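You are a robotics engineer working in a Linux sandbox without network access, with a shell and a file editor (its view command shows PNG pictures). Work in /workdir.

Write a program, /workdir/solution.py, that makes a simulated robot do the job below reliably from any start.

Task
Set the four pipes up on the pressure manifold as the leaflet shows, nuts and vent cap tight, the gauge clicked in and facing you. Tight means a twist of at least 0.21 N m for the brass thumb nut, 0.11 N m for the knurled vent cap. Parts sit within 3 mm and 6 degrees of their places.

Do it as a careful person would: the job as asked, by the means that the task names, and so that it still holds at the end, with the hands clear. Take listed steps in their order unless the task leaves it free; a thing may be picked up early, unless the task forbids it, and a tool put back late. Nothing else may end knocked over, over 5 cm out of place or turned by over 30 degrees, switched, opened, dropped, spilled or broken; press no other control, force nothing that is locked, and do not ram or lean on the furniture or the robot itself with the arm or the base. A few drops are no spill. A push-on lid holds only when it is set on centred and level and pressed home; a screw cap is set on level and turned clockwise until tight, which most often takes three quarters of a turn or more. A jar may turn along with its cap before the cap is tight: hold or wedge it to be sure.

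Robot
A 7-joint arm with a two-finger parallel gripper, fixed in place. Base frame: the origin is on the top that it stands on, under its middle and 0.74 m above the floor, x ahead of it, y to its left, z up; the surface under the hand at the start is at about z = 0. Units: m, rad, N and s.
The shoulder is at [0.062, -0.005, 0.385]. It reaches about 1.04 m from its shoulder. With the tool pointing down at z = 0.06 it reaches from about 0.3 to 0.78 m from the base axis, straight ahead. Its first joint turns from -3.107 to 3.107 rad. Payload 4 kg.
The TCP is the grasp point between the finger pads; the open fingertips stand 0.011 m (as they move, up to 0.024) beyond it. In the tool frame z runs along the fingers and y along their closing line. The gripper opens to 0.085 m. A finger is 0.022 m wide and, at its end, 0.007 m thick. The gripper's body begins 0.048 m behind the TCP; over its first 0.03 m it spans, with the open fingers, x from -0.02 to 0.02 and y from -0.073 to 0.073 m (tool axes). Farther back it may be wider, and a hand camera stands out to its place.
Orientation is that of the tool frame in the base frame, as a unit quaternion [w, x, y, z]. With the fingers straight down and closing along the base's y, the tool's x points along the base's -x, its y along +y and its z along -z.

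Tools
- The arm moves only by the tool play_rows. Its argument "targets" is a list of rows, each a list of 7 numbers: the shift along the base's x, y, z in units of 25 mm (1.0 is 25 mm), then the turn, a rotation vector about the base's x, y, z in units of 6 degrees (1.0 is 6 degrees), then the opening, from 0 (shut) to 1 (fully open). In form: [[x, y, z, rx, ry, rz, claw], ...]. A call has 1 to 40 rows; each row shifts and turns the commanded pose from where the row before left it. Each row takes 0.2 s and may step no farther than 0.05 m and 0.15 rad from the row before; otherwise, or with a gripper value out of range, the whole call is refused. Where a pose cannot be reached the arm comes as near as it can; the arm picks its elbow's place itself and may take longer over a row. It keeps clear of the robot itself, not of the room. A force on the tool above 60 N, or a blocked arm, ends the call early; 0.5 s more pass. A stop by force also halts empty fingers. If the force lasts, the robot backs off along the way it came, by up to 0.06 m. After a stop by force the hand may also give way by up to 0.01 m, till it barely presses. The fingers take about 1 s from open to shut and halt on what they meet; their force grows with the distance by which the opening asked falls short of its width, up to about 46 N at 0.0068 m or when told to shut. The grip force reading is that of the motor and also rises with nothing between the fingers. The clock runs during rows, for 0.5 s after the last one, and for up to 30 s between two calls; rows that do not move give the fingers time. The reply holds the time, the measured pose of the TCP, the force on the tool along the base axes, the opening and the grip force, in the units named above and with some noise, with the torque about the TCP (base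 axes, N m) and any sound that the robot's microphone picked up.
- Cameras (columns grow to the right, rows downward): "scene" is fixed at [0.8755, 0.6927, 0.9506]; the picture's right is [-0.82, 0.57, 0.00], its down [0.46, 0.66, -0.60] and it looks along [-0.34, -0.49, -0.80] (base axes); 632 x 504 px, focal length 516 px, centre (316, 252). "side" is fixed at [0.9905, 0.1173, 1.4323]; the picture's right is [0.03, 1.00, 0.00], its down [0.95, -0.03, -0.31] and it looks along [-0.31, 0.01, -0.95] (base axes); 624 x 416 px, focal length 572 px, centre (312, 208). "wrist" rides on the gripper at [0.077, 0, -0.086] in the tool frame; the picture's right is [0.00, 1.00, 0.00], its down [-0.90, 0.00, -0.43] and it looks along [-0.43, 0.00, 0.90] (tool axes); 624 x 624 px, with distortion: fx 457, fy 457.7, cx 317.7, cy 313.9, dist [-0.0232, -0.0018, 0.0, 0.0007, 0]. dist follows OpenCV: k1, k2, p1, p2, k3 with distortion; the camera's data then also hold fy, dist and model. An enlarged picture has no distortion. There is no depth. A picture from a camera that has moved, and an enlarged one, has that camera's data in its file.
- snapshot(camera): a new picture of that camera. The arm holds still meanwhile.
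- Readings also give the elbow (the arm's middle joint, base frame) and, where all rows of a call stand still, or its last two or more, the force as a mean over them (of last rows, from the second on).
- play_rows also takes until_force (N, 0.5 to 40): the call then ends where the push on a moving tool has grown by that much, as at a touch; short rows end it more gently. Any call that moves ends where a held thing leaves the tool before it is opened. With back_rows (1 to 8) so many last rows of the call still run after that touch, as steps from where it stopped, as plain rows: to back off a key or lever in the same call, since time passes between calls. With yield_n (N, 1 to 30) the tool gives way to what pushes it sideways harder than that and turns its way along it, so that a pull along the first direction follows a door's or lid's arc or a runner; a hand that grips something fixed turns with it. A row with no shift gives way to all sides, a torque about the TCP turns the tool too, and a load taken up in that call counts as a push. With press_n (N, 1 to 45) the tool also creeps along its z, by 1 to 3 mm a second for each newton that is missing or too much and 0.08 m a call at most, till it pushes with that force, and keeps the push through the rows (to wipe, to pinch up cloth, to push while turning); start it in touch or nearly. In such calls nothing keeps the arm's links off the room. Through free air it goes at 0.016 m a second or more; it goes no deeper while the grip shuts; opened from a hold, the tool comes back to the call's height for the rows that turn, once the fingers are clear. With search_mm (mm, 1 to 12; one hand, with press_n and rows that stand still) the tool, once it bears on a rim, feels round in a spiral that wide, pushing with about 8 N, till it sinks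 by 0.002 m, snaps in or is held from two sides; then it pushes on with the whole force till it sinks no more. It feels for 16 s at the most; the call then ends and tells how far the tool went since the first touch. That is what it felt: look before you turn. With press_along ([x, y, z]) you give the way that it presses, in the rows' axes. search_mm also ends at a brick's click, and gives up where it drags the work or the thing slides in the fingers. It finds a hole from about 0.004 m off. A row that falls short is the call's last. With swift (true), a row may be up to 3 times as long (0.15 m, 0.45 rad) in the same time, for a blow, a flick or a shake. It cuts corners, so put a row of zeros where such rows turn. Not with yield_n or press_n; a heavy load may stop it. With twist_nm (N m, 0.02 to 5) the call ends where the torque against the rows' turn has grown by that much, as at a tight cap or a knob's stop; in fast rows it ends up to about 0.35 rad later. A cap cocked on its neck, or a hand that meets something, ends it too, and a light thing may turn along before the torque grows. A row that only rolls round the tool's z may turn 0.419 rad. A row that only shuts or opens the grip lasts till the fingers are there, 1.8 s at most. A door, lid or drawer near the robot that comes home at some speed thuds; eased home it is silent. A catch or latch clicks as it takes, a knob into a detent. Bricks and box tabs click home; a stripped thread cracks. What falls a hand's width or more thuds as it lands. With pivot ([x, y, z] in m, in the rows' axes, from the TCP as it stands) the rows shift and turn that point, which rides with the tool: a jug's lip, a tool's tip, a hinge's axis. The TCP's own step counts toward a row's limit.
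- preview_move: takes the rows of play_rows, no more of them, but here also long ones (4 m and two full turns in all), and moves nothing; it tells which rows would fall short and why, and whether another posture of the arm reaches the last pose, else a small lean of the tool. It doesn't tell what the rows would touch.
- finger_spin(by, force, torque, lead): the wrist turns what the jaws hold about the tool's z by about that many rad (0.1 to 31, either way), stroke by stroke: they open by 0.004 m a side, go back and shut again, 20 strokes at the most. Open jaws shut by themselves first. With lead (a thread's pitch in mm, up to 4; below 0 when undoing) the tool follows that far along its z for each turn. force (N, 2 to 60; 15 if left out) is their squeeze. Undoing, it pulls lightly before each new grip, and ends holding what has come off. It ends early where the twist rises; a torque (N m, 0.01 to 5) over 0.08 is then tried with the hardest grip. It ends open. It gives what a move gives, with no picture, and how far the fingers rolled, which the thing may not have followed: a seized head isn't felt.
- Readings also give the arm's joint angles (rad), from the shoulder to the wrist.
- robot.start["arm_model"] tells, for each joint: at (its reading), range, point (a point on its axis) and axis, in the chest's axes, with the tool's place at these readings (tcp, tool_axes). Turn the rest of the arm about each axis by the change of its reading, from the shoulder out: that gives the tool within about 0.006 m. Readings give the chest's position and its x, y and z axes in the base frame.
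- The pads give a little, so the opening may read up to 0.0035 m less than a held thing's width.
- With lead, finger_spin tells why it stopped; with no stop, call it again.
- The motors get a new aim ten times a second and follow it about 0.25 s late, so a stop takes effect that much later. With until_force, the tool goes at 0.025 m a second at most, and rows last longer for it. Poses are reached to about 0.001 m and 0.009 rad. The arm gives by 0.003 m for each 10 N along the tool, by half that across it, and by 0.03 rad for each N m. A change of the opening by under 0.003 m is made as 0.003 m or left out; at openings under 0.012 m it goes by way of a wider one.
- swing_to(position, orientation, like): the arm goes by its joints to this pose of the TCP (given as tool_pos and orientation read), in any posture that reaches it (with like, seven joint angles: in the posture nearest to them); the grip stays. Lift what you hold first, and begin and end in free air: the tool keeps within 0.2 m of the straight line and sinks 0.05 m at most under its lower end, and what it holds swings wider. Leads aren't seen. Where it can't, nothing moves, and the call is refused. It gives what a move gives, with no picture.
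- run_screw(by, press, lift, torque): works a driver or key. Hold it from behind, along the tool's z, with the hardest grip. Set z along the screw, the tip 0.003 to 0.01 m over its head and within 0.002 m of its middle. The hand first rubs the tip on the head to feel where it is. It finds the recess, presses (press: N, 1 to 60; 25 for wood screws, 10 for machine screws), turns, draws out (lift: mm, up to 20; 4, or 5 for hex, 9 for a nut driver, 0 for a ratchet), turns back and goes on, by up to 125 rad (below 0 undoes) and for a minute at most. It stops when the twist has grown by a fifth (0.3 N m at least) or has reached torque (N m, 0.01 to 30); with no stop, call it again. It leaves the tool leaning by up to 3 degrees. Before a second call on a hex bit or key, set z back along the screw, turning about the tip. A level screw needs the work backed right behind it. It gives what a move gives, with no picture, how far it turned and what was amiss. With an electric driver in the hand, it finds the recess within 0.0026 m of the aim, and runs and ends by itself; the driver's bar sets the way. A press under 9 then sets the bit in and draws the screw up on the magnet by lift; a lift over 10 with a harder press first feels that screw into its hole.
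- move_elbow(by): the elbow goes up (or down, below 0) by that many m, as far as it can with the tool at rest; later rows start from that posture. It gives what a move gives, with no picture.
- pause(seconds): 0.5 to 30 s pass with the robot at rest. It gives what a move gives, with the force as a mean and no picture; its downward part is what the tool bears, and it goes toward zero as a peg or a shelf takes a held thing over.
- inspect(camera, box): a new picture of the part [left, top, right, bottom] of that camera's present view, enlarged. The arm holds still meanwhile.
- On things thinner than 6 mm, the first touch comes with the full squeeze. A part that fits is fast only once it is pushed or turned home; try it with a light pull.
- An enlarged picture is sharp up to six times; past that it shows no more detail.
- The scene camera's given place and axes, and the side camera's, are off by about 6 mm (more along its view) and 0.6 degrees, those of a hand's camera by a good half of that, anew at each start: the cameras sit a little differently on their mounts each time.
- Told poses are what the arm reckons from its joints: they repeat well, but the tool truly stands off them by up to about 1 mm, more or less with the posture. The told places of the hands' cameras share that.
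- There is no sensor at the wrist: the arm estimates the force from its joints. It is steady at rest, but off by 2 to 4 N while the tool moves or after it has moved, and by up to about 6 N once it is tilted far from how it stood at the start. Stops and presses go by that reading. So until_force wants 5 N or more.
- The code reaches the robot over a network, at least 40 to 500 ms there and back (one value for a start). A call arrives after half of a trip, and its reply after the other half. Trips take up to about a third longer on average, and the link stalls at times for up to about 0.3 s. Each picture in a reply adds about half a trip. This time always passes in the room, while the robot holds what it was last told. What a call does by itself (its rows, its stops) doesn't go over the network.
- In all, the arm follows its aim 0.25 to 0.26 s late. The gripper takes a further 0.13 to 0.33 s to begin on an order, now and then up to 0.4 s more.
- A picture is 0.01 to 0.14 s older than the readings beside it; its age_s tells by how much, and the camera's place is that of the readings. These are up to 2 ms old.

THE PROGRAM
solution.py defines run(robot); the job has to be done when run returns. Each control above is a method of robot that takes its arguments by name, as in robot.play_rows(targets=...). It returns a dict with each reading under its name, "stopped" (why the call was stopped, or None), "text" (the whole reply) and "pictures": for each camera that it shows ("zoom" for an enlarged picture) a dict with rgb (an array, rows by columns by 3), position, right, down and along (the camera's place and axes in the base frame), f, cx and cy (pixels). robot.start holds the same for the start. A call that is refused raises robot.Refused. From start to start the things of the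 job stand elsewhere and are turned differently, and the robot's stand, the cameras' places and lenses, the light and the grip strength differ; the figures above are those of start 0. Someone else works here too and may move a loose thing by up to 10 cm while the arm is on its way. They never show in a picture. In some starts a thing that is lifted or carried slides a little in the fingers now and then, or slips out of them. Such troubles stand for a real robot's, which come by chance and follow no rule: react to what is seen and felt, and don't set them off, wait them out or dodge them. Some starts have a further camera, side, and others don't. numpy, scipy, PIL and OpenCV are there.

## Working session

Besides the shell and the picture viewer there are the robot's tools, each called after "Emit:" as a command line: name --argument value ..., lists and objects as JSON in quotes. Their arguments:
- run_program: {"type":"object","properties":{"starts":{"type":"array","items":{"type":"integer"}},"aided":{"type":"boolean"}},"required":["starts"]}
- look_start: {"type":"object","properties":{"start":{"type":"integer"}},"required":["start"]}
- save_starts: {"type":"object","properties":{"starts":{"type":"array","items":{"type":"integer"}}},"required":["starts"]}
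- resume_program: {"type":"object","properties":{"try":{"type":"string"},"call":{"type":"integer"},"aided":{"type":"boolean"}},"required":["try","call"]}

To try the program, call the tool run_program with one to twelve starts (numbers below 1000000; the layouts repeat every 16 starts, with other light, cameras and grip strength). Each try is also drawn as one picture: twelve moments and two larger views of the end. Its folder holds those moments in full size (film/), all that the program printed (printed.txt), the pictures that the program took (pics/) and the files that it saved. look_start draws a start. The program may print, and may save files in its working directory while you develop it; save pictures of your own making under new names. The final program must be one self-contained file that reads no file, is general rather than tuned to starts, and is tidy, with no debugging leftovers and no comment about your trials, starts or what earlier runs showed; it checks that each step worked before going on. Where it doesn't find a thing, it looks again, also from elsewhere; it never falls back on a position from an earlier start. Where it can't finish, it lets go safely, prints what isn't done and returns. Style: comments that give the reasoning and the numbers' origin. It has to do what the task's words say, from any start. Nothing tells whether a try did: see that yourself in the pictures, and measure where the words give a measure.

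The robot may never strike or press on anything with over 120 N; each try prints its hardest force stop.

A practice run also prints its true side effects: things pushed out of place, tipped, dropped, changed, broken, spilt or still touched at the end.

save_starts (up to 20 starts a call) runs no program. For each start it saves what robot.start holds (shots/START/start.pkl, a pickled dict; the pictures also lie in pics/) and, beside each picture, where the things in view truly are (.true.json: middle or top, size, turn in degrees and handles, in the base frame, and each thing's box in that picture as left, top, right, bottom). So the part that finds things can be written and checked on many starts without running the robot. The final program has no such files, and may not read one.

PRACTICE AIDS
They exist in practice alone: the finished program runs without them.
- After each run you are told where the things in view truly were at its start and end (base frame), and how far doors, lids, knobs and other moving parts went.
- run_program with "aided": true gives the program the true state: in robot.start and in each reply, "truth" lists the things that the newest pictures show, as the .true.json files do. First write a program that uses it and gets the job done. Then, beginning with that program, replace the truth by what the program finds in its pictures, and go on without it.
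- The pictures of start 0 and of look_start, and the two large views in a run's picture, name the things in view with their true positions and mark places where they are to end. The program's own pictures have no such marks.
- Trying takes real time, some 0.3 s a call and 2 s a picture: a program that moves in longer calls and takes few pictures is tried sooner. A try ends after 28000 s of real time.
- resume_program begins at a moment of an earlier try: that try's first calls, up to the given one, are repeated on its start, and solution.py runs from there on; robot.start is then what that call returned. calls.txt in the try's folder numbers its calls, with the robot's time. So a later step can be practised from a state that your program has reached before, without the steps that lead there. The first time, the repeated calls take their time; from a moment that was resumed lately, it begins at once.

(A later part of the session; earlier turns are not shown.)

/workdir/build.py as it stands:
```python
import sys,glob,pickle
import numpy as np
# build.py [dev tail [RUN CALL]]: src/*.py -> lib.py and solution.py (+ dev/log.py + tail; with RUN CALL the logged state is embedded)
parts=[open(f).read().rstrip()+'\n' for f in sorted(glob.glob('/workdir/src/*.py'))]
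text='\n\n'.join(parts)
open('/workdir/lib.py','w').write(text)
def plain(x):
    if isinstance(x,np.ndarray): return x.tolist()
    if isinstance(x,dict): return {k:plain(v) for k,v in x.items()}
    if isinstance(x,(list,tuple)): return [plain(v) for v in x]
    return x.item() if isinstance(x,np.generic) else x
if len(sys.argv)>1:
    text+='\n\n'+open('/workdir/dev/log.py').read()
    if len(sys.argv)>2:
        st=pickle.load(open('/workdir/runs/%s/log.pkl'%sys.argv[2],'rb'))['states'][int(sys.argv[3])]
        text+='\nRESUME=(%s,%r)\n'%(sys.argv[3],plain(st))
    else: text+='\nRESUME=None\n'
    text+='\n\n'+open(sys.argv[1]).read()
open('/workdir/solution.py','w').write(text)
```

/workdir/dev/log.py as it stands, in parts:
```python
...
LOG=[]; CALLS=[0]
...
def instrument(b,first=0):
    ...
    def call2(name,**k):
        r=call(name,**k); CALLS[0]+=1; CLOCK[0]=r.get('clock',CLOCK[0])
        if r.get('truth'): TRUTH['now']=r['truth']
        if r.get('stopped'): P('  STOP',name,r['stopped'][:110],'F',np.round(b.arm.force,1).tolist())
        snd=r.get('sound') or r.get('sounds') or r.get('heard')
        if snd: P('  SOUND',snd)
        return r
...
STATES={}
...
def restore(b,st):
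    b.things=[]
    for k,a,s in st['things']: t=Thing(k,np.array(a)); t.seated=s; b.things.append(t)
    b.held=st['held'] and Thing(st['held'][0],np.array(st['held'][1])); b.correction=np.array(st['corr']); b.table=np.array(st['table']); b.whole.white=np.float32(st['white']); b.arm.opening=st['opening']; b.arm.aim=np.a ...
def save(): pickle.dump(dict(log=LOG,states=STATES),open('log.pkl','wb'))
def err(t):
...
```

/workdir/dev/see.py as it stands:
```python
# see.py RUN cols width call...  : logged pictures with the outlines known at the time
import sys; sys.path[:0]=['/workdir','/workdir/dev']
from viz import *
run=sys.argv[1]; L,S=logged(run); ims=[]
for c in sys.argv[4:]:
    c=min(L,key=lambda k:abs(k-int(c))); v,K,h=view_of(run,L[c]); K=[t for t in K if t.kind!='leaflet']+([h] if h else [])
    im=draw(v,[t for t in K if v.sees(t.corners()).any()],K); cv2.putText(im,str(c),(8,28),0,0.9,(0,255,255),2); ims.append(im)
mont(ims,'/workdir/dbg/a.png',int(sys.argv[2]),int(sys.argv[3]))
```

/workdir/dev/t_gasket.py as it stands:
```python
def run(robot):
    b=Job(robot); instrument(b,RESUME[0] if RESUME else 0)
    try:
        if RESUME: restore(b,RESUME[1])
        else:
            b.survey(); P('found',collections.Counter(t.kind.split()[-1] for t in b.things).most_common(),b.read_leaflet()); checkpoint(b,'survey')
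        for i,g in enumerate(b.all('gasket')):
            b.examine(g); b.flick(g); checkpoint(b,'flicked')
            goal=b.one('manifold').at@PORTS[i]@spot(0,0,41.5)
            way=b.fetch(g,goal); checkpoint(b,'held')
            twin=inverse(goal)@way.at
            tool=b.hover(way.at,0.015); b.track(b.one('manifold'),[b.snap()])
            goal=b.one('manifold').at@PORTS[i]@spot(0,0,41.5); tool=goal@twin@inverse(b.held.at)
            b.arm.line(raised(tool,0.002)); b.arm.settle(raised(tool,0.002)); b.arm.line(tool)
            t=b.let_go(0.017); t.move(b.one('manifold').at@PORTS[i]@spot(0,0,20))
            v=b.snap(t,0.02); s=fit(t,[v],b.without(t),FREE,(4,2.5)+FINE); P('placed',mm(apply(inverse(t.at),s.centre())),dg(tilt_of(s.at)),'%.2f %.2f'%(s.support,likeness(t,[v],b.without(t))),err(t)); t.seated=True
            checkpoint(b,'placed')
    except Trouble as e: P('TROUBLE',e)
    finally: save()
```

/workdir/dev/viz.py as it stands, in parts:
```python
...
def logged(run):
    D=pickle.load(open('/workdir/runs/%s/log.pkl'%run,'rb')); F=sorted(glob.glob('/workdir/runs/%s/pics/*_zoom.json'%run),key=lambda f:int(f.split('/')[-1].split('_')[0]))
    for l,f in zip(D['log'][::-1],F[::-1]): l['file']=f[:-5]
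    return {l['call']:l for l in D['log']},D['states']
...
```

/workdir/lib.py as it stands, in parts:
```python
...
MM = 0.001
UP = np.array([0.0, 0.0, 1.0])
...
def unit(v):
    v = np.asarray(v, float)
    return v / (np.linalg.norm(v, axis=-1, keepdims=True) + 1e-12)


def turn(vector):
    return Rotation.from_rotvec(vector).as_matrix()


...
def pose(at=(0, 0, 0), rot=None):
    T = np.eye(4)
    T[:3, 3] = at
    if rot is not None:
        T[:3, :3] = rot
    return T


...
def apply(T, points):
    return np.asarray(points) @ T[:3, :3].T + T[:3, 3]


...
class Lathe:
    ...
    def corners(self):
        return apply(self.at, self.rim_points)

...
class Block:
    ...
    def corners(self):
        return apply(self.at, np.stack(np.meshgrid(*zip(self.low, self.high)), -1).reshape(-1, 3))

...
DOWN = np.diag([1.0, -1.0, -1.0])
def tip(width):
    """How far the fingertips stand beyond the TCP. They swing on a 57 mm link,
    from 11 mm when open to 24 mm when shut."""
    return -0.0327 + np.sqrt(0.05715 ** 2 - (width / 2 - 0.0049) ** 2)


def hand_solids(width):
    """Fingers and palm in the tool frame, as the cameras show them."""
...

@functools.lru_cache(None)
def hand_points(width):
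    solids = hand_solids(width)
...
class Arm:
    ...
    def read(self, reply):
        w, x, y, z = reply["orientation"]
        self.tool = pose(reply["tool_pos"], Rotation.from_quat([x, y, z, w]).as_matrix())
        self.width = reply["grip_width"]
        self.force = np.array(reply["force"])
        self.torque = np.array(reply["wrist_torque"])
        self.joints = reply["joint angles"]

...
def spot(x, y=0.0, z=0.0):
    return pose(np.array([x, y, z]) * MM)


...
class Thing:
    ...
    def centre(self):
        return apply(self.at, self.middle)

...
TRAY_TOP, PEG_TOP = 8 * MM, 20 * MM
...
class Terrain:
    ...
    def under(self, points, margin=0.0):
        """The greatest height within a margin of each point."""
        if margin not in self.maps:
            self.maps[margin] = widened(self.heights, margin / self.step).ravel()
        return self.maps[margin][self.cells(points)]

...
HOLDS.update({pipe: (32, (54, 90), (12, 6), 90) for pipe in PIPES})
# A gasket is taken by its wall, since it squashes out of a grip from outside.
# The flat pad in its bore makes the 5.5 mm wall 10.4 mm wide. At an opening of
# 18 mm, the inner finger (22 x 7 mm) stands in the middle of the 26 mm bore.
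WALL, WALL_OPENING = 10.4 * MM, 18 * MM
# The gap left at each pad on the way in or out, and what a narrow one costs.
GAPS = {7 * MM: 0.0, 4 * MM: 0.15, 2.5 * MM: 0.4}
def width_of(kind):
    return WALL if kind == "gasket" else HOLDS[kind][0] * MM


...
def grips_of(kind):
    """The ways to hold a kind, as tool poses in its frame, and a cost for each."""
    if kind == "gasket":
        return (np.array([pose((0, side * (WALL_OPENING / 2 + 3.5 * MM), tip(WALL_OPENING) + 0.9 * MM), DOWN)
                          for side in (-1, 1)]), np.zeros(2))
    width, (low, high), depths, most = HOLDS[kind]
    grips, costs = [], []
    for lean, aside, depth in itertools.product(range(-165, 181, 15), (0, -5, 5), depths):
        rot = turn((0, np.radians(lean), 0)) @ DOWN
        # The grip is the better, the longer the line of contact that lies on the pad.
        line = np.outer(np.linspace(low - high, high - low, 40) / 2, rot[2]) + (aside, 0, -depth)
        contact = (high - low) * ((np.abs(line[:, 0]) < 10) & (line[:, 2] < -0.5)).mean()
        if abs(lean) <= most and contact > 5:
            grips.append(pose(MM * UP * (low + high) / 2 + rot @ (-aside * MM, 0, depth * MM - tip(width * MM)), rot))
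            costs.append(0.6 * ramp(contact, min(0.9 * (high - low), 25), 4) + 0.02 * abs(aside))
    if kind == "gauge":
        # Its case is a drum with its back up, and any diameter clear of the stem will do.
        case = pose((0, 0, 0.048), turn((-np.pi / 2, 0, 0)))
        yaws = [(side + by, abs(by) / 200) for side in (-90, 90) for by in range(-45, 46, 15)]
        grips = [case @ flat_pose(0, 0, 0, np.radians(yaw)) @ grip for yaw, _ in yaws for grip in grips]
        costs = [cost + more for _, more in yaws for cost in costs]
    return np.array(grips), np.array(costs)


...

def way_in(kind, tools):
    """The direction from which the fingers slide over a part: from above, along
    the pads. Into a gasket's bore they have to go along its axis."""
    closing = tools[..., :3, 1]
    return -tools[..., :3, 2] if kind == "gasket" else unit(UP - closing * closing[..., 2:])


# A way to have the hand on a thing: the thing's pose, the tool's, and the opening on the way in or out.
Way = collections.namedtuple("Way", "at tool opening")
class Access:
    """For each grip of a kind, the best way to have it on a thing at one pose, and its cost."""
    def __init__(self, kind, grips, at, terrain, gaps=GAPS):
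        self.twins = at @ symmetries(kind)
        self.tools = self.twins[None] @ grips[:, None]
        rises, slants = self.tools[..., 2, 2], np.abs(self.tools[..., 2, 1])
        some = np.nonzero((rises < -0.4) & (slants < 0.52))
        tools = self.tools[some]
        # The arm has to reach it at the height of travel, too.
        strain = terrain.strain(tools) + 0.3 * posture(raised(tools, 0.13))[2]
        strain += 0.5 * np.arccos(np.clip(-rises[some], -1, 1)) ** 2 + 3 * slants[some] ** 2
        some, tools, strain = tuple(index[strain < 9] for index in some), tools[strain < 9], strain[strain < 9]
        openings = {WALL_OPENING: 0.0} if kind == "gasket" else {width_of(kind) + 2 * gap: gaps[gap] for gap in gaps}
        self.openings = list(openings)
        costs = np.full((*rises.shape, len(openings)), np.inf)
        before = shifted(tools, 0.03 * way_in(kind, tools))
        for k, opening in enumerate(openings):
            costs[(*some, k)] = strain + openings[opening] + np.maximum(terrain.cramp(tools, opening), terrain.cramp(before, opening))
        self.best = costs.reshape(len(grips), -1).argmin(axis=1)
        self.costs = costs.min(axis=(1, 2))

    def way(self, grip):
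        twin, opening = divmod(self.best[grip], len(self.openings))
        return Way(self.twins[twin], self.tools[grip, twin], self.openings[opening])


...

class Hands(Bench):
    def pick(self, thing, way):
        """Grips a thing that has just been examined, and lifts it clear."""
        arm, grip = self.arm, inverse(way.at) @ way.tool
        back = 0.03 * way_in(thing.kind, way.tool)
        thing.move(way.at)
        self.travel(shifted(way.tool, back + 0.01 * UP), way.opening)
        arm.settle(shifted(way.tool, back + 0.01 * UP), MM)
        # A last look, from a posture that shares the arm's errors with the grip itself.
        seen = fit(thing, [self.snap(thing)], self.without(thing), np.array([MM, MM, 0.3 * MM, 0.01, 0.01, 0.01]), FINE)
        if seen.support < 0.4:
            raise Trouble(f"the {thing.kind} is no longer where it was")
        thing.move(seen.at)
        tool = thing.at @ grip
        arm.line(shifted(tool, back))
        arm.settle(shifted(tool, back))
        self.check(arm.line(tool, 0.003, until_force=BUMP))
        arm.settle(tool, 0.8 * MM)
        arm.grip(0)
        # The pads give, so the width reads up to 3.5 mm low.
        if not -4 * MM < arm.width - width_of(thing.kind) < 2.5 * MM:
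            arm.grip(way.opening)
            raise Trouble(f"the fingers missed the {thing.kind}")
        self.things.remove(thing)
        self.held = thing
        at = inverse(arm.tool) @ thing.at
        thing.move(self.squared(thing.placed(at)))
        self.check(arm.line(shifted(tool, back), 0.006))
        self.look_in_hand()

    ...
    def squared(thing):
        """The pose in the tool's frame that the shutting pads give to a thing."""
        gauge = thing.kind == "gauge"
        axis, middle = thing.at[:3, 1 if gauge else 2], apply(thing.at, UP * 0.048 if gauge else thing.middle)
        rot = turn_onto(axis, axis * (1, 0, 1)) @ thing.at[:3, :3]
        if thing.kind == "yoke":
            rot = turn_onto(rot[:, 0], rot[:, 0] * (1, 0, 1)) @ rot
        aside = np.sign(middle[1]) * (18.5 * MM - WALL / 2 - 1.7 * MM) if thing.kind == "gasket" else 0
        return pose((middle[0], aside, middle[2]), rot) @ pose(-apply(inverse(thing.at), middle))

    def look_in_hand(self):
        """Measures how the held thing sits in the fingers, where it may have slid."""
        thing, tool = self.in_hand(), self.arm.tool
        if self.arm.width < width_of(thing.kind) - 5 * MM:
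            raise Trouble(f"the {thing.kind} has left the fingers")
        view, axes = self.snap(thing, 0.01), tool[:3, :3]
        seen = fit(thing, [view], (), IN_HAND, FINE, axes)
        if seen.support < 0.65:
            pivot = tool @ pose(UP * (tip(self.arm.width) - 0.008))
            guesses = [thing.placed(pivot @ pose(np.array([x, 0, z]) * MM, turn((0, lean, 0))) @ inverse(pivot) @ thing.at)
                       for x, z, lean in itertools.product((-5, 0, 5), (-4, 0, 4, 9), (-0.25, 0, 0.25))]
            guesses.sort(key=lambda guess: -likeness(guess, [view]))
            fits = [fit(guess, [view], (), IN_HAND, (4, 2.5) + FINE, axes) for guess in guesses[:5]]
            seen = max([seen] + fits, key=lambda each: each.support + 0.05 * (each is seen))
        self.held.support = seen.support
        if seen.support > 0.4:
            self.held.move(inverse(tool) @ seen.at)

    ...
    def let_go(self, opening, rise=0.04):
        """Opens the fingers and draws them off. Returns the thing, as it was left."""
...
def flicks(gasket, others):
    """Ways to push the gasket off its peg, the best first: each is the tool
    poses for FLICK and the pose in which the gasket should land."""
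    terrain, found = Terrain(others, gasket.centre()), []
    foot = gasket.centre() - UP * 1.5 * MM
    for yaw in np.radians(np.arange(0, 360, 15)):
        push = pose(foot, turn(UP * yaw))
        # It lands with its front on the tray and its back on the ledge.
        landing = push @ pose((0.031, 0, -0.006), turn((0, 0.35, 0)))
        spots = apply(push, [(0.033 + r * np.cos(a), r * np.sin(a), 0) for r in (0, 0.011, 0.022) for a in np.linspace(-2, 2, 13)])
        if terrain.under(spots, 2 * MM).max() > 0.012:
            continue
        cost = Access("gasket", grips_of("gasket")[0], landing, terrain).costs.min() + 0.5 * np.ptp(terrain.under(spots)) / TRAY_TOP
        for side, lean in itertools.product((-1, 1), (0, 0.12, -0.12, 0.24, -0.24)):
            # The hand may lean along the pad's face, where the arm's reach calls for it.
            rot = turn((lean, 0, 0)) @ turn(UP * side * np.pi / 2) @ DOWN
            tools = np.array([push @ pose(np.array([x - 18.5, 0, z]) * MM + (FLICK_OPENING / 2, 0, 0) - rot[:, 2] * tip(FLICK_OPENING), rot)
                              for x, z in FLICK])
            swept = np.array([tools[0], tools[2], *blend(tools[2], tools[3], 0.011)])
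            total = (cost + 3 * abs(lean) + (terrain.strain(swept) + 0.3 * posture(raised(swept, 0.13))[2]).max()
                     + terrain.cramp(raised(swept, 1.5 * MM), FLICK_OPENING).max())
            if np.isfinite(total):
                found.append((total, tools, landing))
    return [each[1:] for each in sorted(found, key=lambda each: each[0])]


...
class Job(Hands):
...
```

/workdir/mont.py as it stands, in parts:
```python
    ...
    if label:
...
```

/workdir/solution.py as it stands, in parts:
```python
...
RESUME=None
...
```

View /workdir/dbg/a.png

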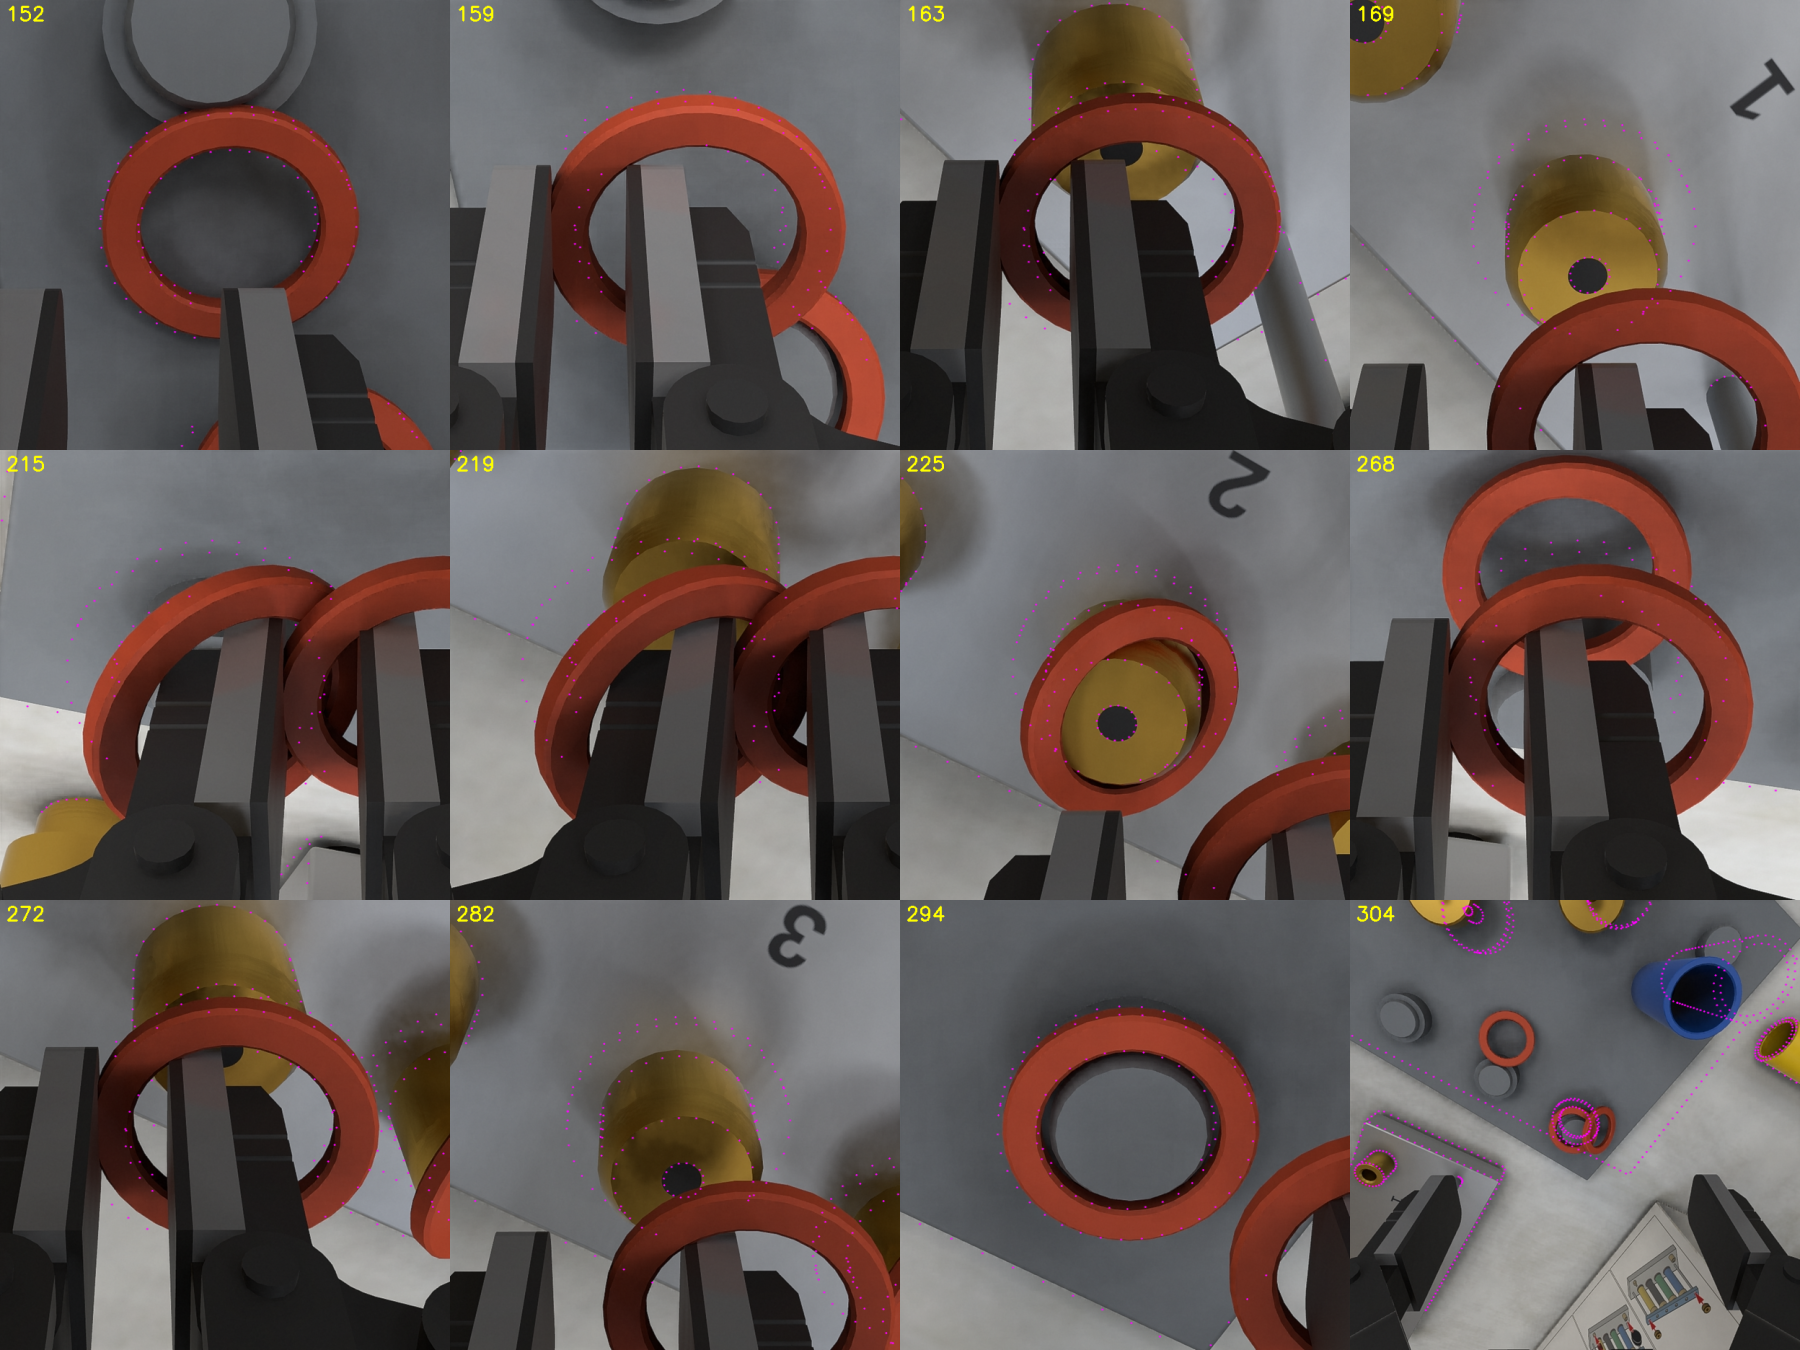

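```bash
cd /workdir
python3 - <<'E'
p='src/47_grips.py'; s=open(p).read()
a=s.index('# A gasket is taken by its wall'); b=s.index('# The gap left at each pad')
s=s[:a]+'''# A gasket is taken by its wall, since it squashes out of a grip from outside.
WALL = 5.7 * MM
'''+s[b:]
a=s.index('@functools.lru_cache(None)\ndef grips_of'); b=s.index('    width, (low, high), depths')
s=s[:a]+'''def wall_grips():
    """Only a corner of the pads dips into a gasket: the whole 22 mm would wedge in its bore and stay there."""
    grips, costs = [], []
    for lean, side, (depth, cost) in itertools.product(np.radians((-45, -30, 30, 45)), (-1, 1), ((4.5, 0), (2.2, 0.6))):
        rot = turn((0, lean, 0)) @ DOWN
        # The line along which the pad cuts the gasket's top is centred on the wall.
        corner = np.array([depth / np.tan(2 * lean), side * 15.5, 3 - depth]) * MM
        grips.append(pose(corner - rot @ (np.sign(lean) * 11 * MM, 0, tip(WALL)), rot))
        costs.append(cost)
    return np.array(grips), np.array(costs)


@functools.lru_cache(None)
def grips_of(kind):
    """The ways to hold a kind, as tool poses in its frame, and a cost for each."""
    if kind == "gasket":
        return wall_grips()
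'''+s[b:]
a=s.index('def way_in'); b=s.index('# A way to have the hand')
s=s[:a]+'''def way_in(tools):
    """The direction from which the fingers slide over a part: from above, along the pads."""
    closing = tools[..., :3, 1]
    return unit(UP - closing * closing[..., 2:])


'''+s[b:]
s=s.replace('way_in(kind, tools)','way_in(tools)').replace('{WALL_OPENING: 0.0} if kind == "gasket" else ','')
open(p,'w').write(s)
p='src/60_hands.py'; s=open(p).read()
s=s.replace('way_in(thing.kind, ','way_in(').replace('(18.5 * MM - WALL / 2 - 1.7 * MM)','(18.5 * MM - WALL / 2)')
s=s.replace("if self.arm.width < width_of(thing.kind) - 5 * MM:","if not self.grips(thing):")
s=s.replace('''        # The pads give, so the width reads up to 3.5 mm low.
        if not -4 * MM < arm.width - width_of(thing.kind) < 2.5 * MM:
''','''        if not self.grips(thing):
''')
s=s.replace('''class Hands(Bench):
''','''class Hands(Bench):
    def grips(self, thing):
        """Whether the fingers are shut on the thing. The pads give, so its width reads up to 3.5 mm low."""
        return -3.7 * MM < self.arm.width - width_of(thing.kind) < 2.5 * MM

''')
open(p,'w').write(s)
p='src/65_gasket.py'; s=open(p).read()
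s=s.replace('''        cost = Access("gasket", grips_of("gasket")[0], landing, terrain).costs.min() + 0.5 * np.ptp(terrain.under(spots)) / TRAY_TOP
''','''        cost = (Access("gasket", grips, landing, terrain).costs + costs).min() + 0.5 * np.ptp(terrain.under(spots)) / TRAY_TOP
''').replace('''    foot = gasket.centre() - UP * 1.5 * MM
''','''    foot, (grips, costs) = gasket.centre() - UP * 1.5 * MM, grips_of("gasket")
''')
open(p,'w').write(s)
p='dev/t_gasket.py'; s=open(p).read()
s=s.replace("spot(0,0,41.5)","spot(0,0,43)").replace("b.let_go(0.017)","b.let_go(way.opening)")
open(p,'w').write(s)
E
python3 build.py dev/t_gasket.py 027_start0 113; python3 - <<'E'
import sys; sys.path[:0]=['/workdir']
from lib import *
G,c=grips_of('gasket'); pad=hand_solids(WALL)[1]
for g in G[::4]:
    P=apply(g,pad.corners()); o=np.argsort(P[:,2]); print(np.round(P[o[[0,2]]]*1e3,1).tolist())
E
```

```text
[[0.0, -5.6, -1.5], [15.6, -12.6, 14.1]]
[[-2.6, -5.6, -1.5], [16.5, -12.6, 9.5]]
[[2.6, -5.6, -1.5], [-16.5, -12.6, 9.5]]
[[0.0, -5.6, -1.5], [-15.6, -12.6, 14.1]]
```

Emit:
resume_program --try "027_start0" --call 113 --aided true

```text
start 0: the program crashed; ended at 150 s after 0 calls; force stops 0; side effects: none; picture: runs/028_start0/film.png
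truly, at the start (base frame, m): pressure manifold middle [0.507, 0.24, 0.077], turned 90.0 degrees; flat gasket middle [0.605, 0.015, 0.022], turned 90.0 degrees; blue test pipe middle [0.41, -0.096, 0.053], turned 16.0 degrees; brass stopper middle [0.648, -0.236, 0.02], turned 160.0 degrees; flat gasket middle [0.535, 0.015, 0.022], turned 90.0 degrees; green test pipe middle [0.429, -0.226, 0.045], turned 55.0 degrees; brass stopper middle [0.535, -0.06, 0.028], turned 90.0 degrees; flat gasket middle [0.465, 0.015, 0.022], turned 90.0 degrees; black test pipe middle [0.514, -0.256, 0.045], turned 76.0 degrees; brass stopper middle [0.473, -0.11, 0.028], turned 39.0 degrees; flat gasket middle [0.395, 0.015, 0.022], turned 90.0 degrees; yellow test pipe middle [0.289, -0.096, 0.015], turned 92.0 degrees; brass stopper middle [0.616, 0.118, 0.02], turned -135.0 degrees; clamp yoke middle [0.526, 0.494, 0.025], turned -178.0 degrees; brass thumb nut middle [0.534, 0.412, 0.008], turned -18.0 degrees; brass thumb nut middle [0.53, 0.545, 0.016], turned -176.0 degrees
truly, at the end (base frame, m): pressure manifold middle [0.507, 0.24, 0.077], turned 90.0 degrees; flat gasket middle [0.605, 0.015, 0.022], turned 90.0 degrees; blue test pipe middle [0.41, -0.096, 0.053], turned 16.0 degrees; brass stopper middle [0.648, -0.236, 0.02], turned 160.0 degrees; flat gasket middle [0.535, 0.015, 0.022], turned 90.0 degrees; green test pipe middle [0.429, -0.226, 0.045], turned 55.0 degrees; brass stopper middle [0.535, -0.06, 0.028], turned 90.0 degrees; flat gasket middle [0.465, 0.015, 0.022], turned 90.0 degrees; black test pipe middle [0.514, -0.256, 0.045], turned 76.0 degrees; brass stopper middle [0.473, -0.11, 0.028], turned 39.0 degrees; flat gasket middle [0.395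, 0.015, 0.022], turned 90.0 degrees; yellow test pipe middle [0.289, -0.096, 0.015], turned 92.0 degrees; brass stopper middle [0.616, 0.118, 0.02], turned -135.0 degrees; clamp yoke middle [0.526, 0.494, 0.025], turned -178.0 degrees; brass thumb nut middle [0.534, 0.412, 0.008], turned -18.0 degrees; brass thumb nut middle [0.53, 0.545, 0.016], turned -176.0 degrees
Traceback (most recent call last):
  File "solution.py", line 1714, in run
    b=Job(robot); instrument(b,RESUME[0] if RESUME else 0)
  File "solution.py", line 1193, in __init__
    self.whole = View(robot.start["pictures"]["wrist"], self.arm.tool, self.arm.width)
                      ~~~~~~~~~~~~~~~~~~~~~~~^^^^^^^^^
KeyError: 'wrist'
```

```bash
cd /workdir && cat >> dev/log.py <<'E'
def begin(robot):
    if RESUME:
        st=dict(robot.pause(seconds=0.5)); st['pictures']=robot.snapshot(camera='wrist')['pictures']; robot.start=st
    b=Job(robot); instrument(b,RESUME[0]+2 if RESUME else 0)
    if RESUME: restore(b,RESUME[1])
    return b
E
python3 - <<'E'
p='dev/t_gasket.py'; s=open(p).read()
s=s.replace("b=Job(robot); instrument(b,RESUME[0] if RESUME else 0)","b=begin(robot)").replace("        if RESUME: restore(b,RESUME[1])\n        else:\n","        if not RESUME:\n")
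open(p,'w').write(s)
E
python3 build.py dev/t_gasket.py 027_start0 113
```

```text
(no output)
```

Emit:
resume_program --try "027_start0" --call 113 --aided true

```text
start 0: the program ran to its end; ended at 424 s after 197 calls; force stops 0; side effects: none; picture: runs/029_start0/film.png
truly, at the start (base frame, m): pressure manifold middle [0.507, 0.24, 0.077], turned 90.0 degrees; flat gasket middle [0.605, 0.015, 0.022], turned 90.0 degrees; blue test pipe middle [0.41, -0.096, 0.053], turned 16.0 degrees; brass stopper middle [0.648, -0.236, 0.02], turned 160.0 degrees; flat gasket middle [0.535, 0.015, 0.022], turned 90.0 degrees; green test pipe middle [0.429, -0.226, 0.045], turned 55.0 degrees; brass stopper middle [0.535, -0.06, 0.028], turned 90.0 degrees; flat gasket middle [0.465, 0.015, 0.022], turned 90.0 degrees; black test pipe middle [0.514, -0.256, 0.045], turned 76.0 degrees; brass stopper middle [0.473, -0.11, 0.028], turned 39.0 degrees; flat gasket middle [0.395, 0.015, 0.022], turned 90.0 degrees; yellow test pipe middle [0.289, -0.096, 0.015], turned 92.0 degrees; brass stopper middle [0.616, 0.118, 0.02], turned -135.0 degrees; clamp yoke middle [0.526, 0.494, 0.025], turned -178.0 degrees; brass thumb nut middle [0.534, 0.412, 0.008], turned -18.0 degrees; brass thumb nut middle [0.53, 0.545, 0.016], turned -176.0 degrees
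truly, at the end (base frame, m): pressure manifold middle [0.507, 0.24, 0.077], turned 90.0 degrees; flat gasket middle [0.483, 0.215, 0.035], turned 43.0 degrees; blue test pipe middle [0.41, -0.096, 0.053], turned 16.0 degrees; brass stopper middle [0.648, -0.236, 0.02], turned 160.0 degrees; flat gasket middle [0.483, 0.164, 0.035], turned 162.0 degrees; green test pipe middle [0.429, -0.226, 0.045], turned 55.0 degrees; brass stopper middle [0.535, -0.06, 0.028], turned 90.0 degrees; flat gasket middle [0.483, 0.265, 0.034], turned 167.0 degrees; black test pipe middle [0.514, -0.256, 0.045], turned 76.0 degrees; brass stopper middle [0.473, -0.11, 0.028], turned 39.0 degrees; flat gasket middle [0.397, 0.015, 0.022], turned 89.0 degrees; yellow test pipe middle [0.289, -0.096, 0.015], turned 92.0 degrees; brass stopper middle [0.616, 0.118, 0.02], turned -135.0 degrees; clamp yoke middle [0.526, 0.494, 0.025], turned -178.0 degrees; brass thumb nut middle [0.534, 0.412, 0.008], turned -18.0 degrees; brass thumb nut middle [0.53, 0.545, 0.016], turned -176.0 degrees
[124 162s] examined gasket [534.6, 14.5, 21.8] tilt 0.1 err [-0.4, -0.5, -0.2] tilt 0
[135 185s] == checkpoint flicked
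[145 194s]   track gasket tray [-0.5, 1.2] 0.36 sup 0.84
[145 194s] examined gasket [503.9, 20.5, 16.1] tilt 22.3 err [-0.1, -0.5, -0.9] tilt 22
[145 194s]   plan gasket lean 11 gap 7.0 > lean 30 goal cost 0.92
[156 210s]   in hand gasket w 4.7 moved [1.5, 0.3, -1.4] [0.1, 1.2, -0.0] sup 0.85
[156 210s] == checkpoint held
[160 220s]   in hand gasket w 4.7 moved [0.1, -0.0, 0.7] [0.0, 0.4, -0.0] sup 0.83
[161 220s]   track manifold [-0.1, -0.5] 0.04 sup 0.66
[166 225s] placed [-9.2, 5.0, 2.4] 9.7 0.30 -0.73 err [-0.5, -0.3, -13.1] tilt 17
[166 225s] == checkpoint placed
[174 233s]   track gasket tray [-0.1, 0.3] -0.14 sup 0.71
[174 233s] examined gasket [603.7, 15.9, 21.8] tilt 0.0 err [-0.3, -0.1, -0.2] tilt 0
[185 258s] == checkpoint flicked
[205 278s] examined gasket [574.0, 9.7, 15.8] tilt 21.1 err [0.0, -0.3, -0.2] tilt 21
[205 278s]   plan gasket lean 9 gap 7.0 > lean 30 goal cost 0.67
[214 291s]   in hand gasket w 5.5 moved [-1.0, 0.0, -0.7] [0.0, -0.5, -0.0] sup 0.66
[214 291s] == checkpoint held
[218 298s]   in hand gasket w 5.5 moved [0.5, 0.0, 0.1] [0.1, -0.2, -0.0] sup 0.72
[219 298s]   track manifold [-0.4, 0.3] 0.14 sup 0.61
[225 305s] placed [-2.2, 13.8, 2.2] 11.2 0.66 -0.45 err [-0.6, -1.0, -13.1] tilt 16
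[225 305s] == checkpoint placed
[234 313s] examined gasket [463.4, 14.8, 21.8] tilt 0.2 err [-0.6, -0.2, -0.2] tilt 0
[245 337s] == checkpoint flicked
[254 345s]   track gasket tray [0.4, -0.7] -0.16 sup 0.91
[254 345s] examined gasket [484.9, -6.4, 15.9] tilt 22.7 err [-1.1, -0.4, -0.1] tilt 22
[254 345s]   plan gasket lean 7 gap 7.0 > lean 30 goal cost 0.68
[263 358s]   in hand gasket w 5.1 moved [-1.0, 0.1, -0.7] [0.0, -1.2, 0.0] sup 0.69
[263 358s] == checkpoint held
[267 366s]   in hand gasket w 5.1 moved [0.2, -0.0, -0.7] [0.0, 0.3, 0.0] sup 0.74
[268 366s]   track manifold [0.1, 0.1] -0.44 sup 0.59
[273 371s] placed [-0.3, -0.5, 12.7] 4.9 0.86 0.99 err [-0.2, -0.7, -12.1] tilt 13
[273 371s] == checkpoint placed
[281 379s] examined gasket [394.5, 14.2, 21.7] tilt 0.1 err [-0.5, -0.8, -0.3] tilt 0
[292 407s] == checkpoint flicked
[302 416s]   track gasket tray [0.9, 0.1] -0.19 sup 0.91
[310 423s] examined gasket [396.7, 15.2, 21.7] tilt 0.2 err [-0.3, 0.2, -0.3] tilt 0
[310 423s]   plan gasket None
[310 423s] TROUBLE there is no room to grip the gasket
```

```bash
cd /workdir && python3 - <<'E'
p='dev/log.py'; s=open(p).read()
s=s.replace("        if r.get('truth')","        MOVES.append((CALLS[0],name,b.arm.tool,b.arm.width,b.arm.force,b.arm.torque,b.arm.joints,{x:y for x,y in k.items() if x!='targets'},len(k.get('targets',[]))))\n        if r.get('truth')")
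s=s.replace("LOG=[];","LOG=[]; MOVES=[];").replace("dict(log=LOG,states=STATES)","dict(log=LOG,states=STATES,moves=MOVES)")
open(p,'w').write(s)
E
sed -n '279,296p' runs/029_start0/calls.txt | tr '\n' ';'; python3 - <<'E'
import sys; sys.path[:0]=['/workdir','/workdir/dev']
from viz import *
L,S=logged('029_start0')
for c in L:
    if 125<c<135 or 175<c<185 or 235<c<245 or 282<c<292: T=L[c]['tool']; print(c,np.round(T[:3,3]*1e3,1),np.round(T[:3,1],2),np.round(T[:3,2],2),np.round(L[c]['q'],2),L[c]['w'])
E
python3 dev/see.py 029_start0 4 450 166 225 273 286 297 298 301 302
```

```text
279 379.3 s play_rows;280 379.4 s inspect;281 379.5 s inspect;282 384.1 s preview_move;283 389.9 s play_rows;284 392.8 s play_rows;285 392.9 s inspect;286 395.4 s play_rows;287 396.6 s play_rows;288 397.8 s play_rows;289 399.0 s play_rows;290 400.2 s play_rows;291 405.8 s play_rows;292 406.6 s play_rows;293 406.9 s preview_move;294 408.9 s play_rows;295 409.8 s move_elbow;296 410.8 s play_rows;128 [530.   17.6  71.5] [ 0.87 -0.5  -0.  ] [-0.01 -0.   -1.  ] [-0.1   0.88 -0.2   1.77  0.32  0.53  0.74] 0.0524
178 [599.5  12.1  72. ] [-0.7  -0.71 -0.  ] [ 0.  0. -1.] [ 0.12  0.96  0.18  1.52 -0.23  0.69 -0.62] 0.0524
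238 [466.9  11.4  71.4] [ 0.71 -0.71  0.  ] [ 0. -0. -1.] [-0.04  0.81 -0.09  2.    0.19  0.34  0.58] 0.0524
285 [399.7  15.5  71.7] [-0.97 -0.26 -0.01] [ 0.01 -0.   -1.  ] [ 0.14  0.75  0.13  2.23 -0.51  0.17 -0.85] 0.0521
```

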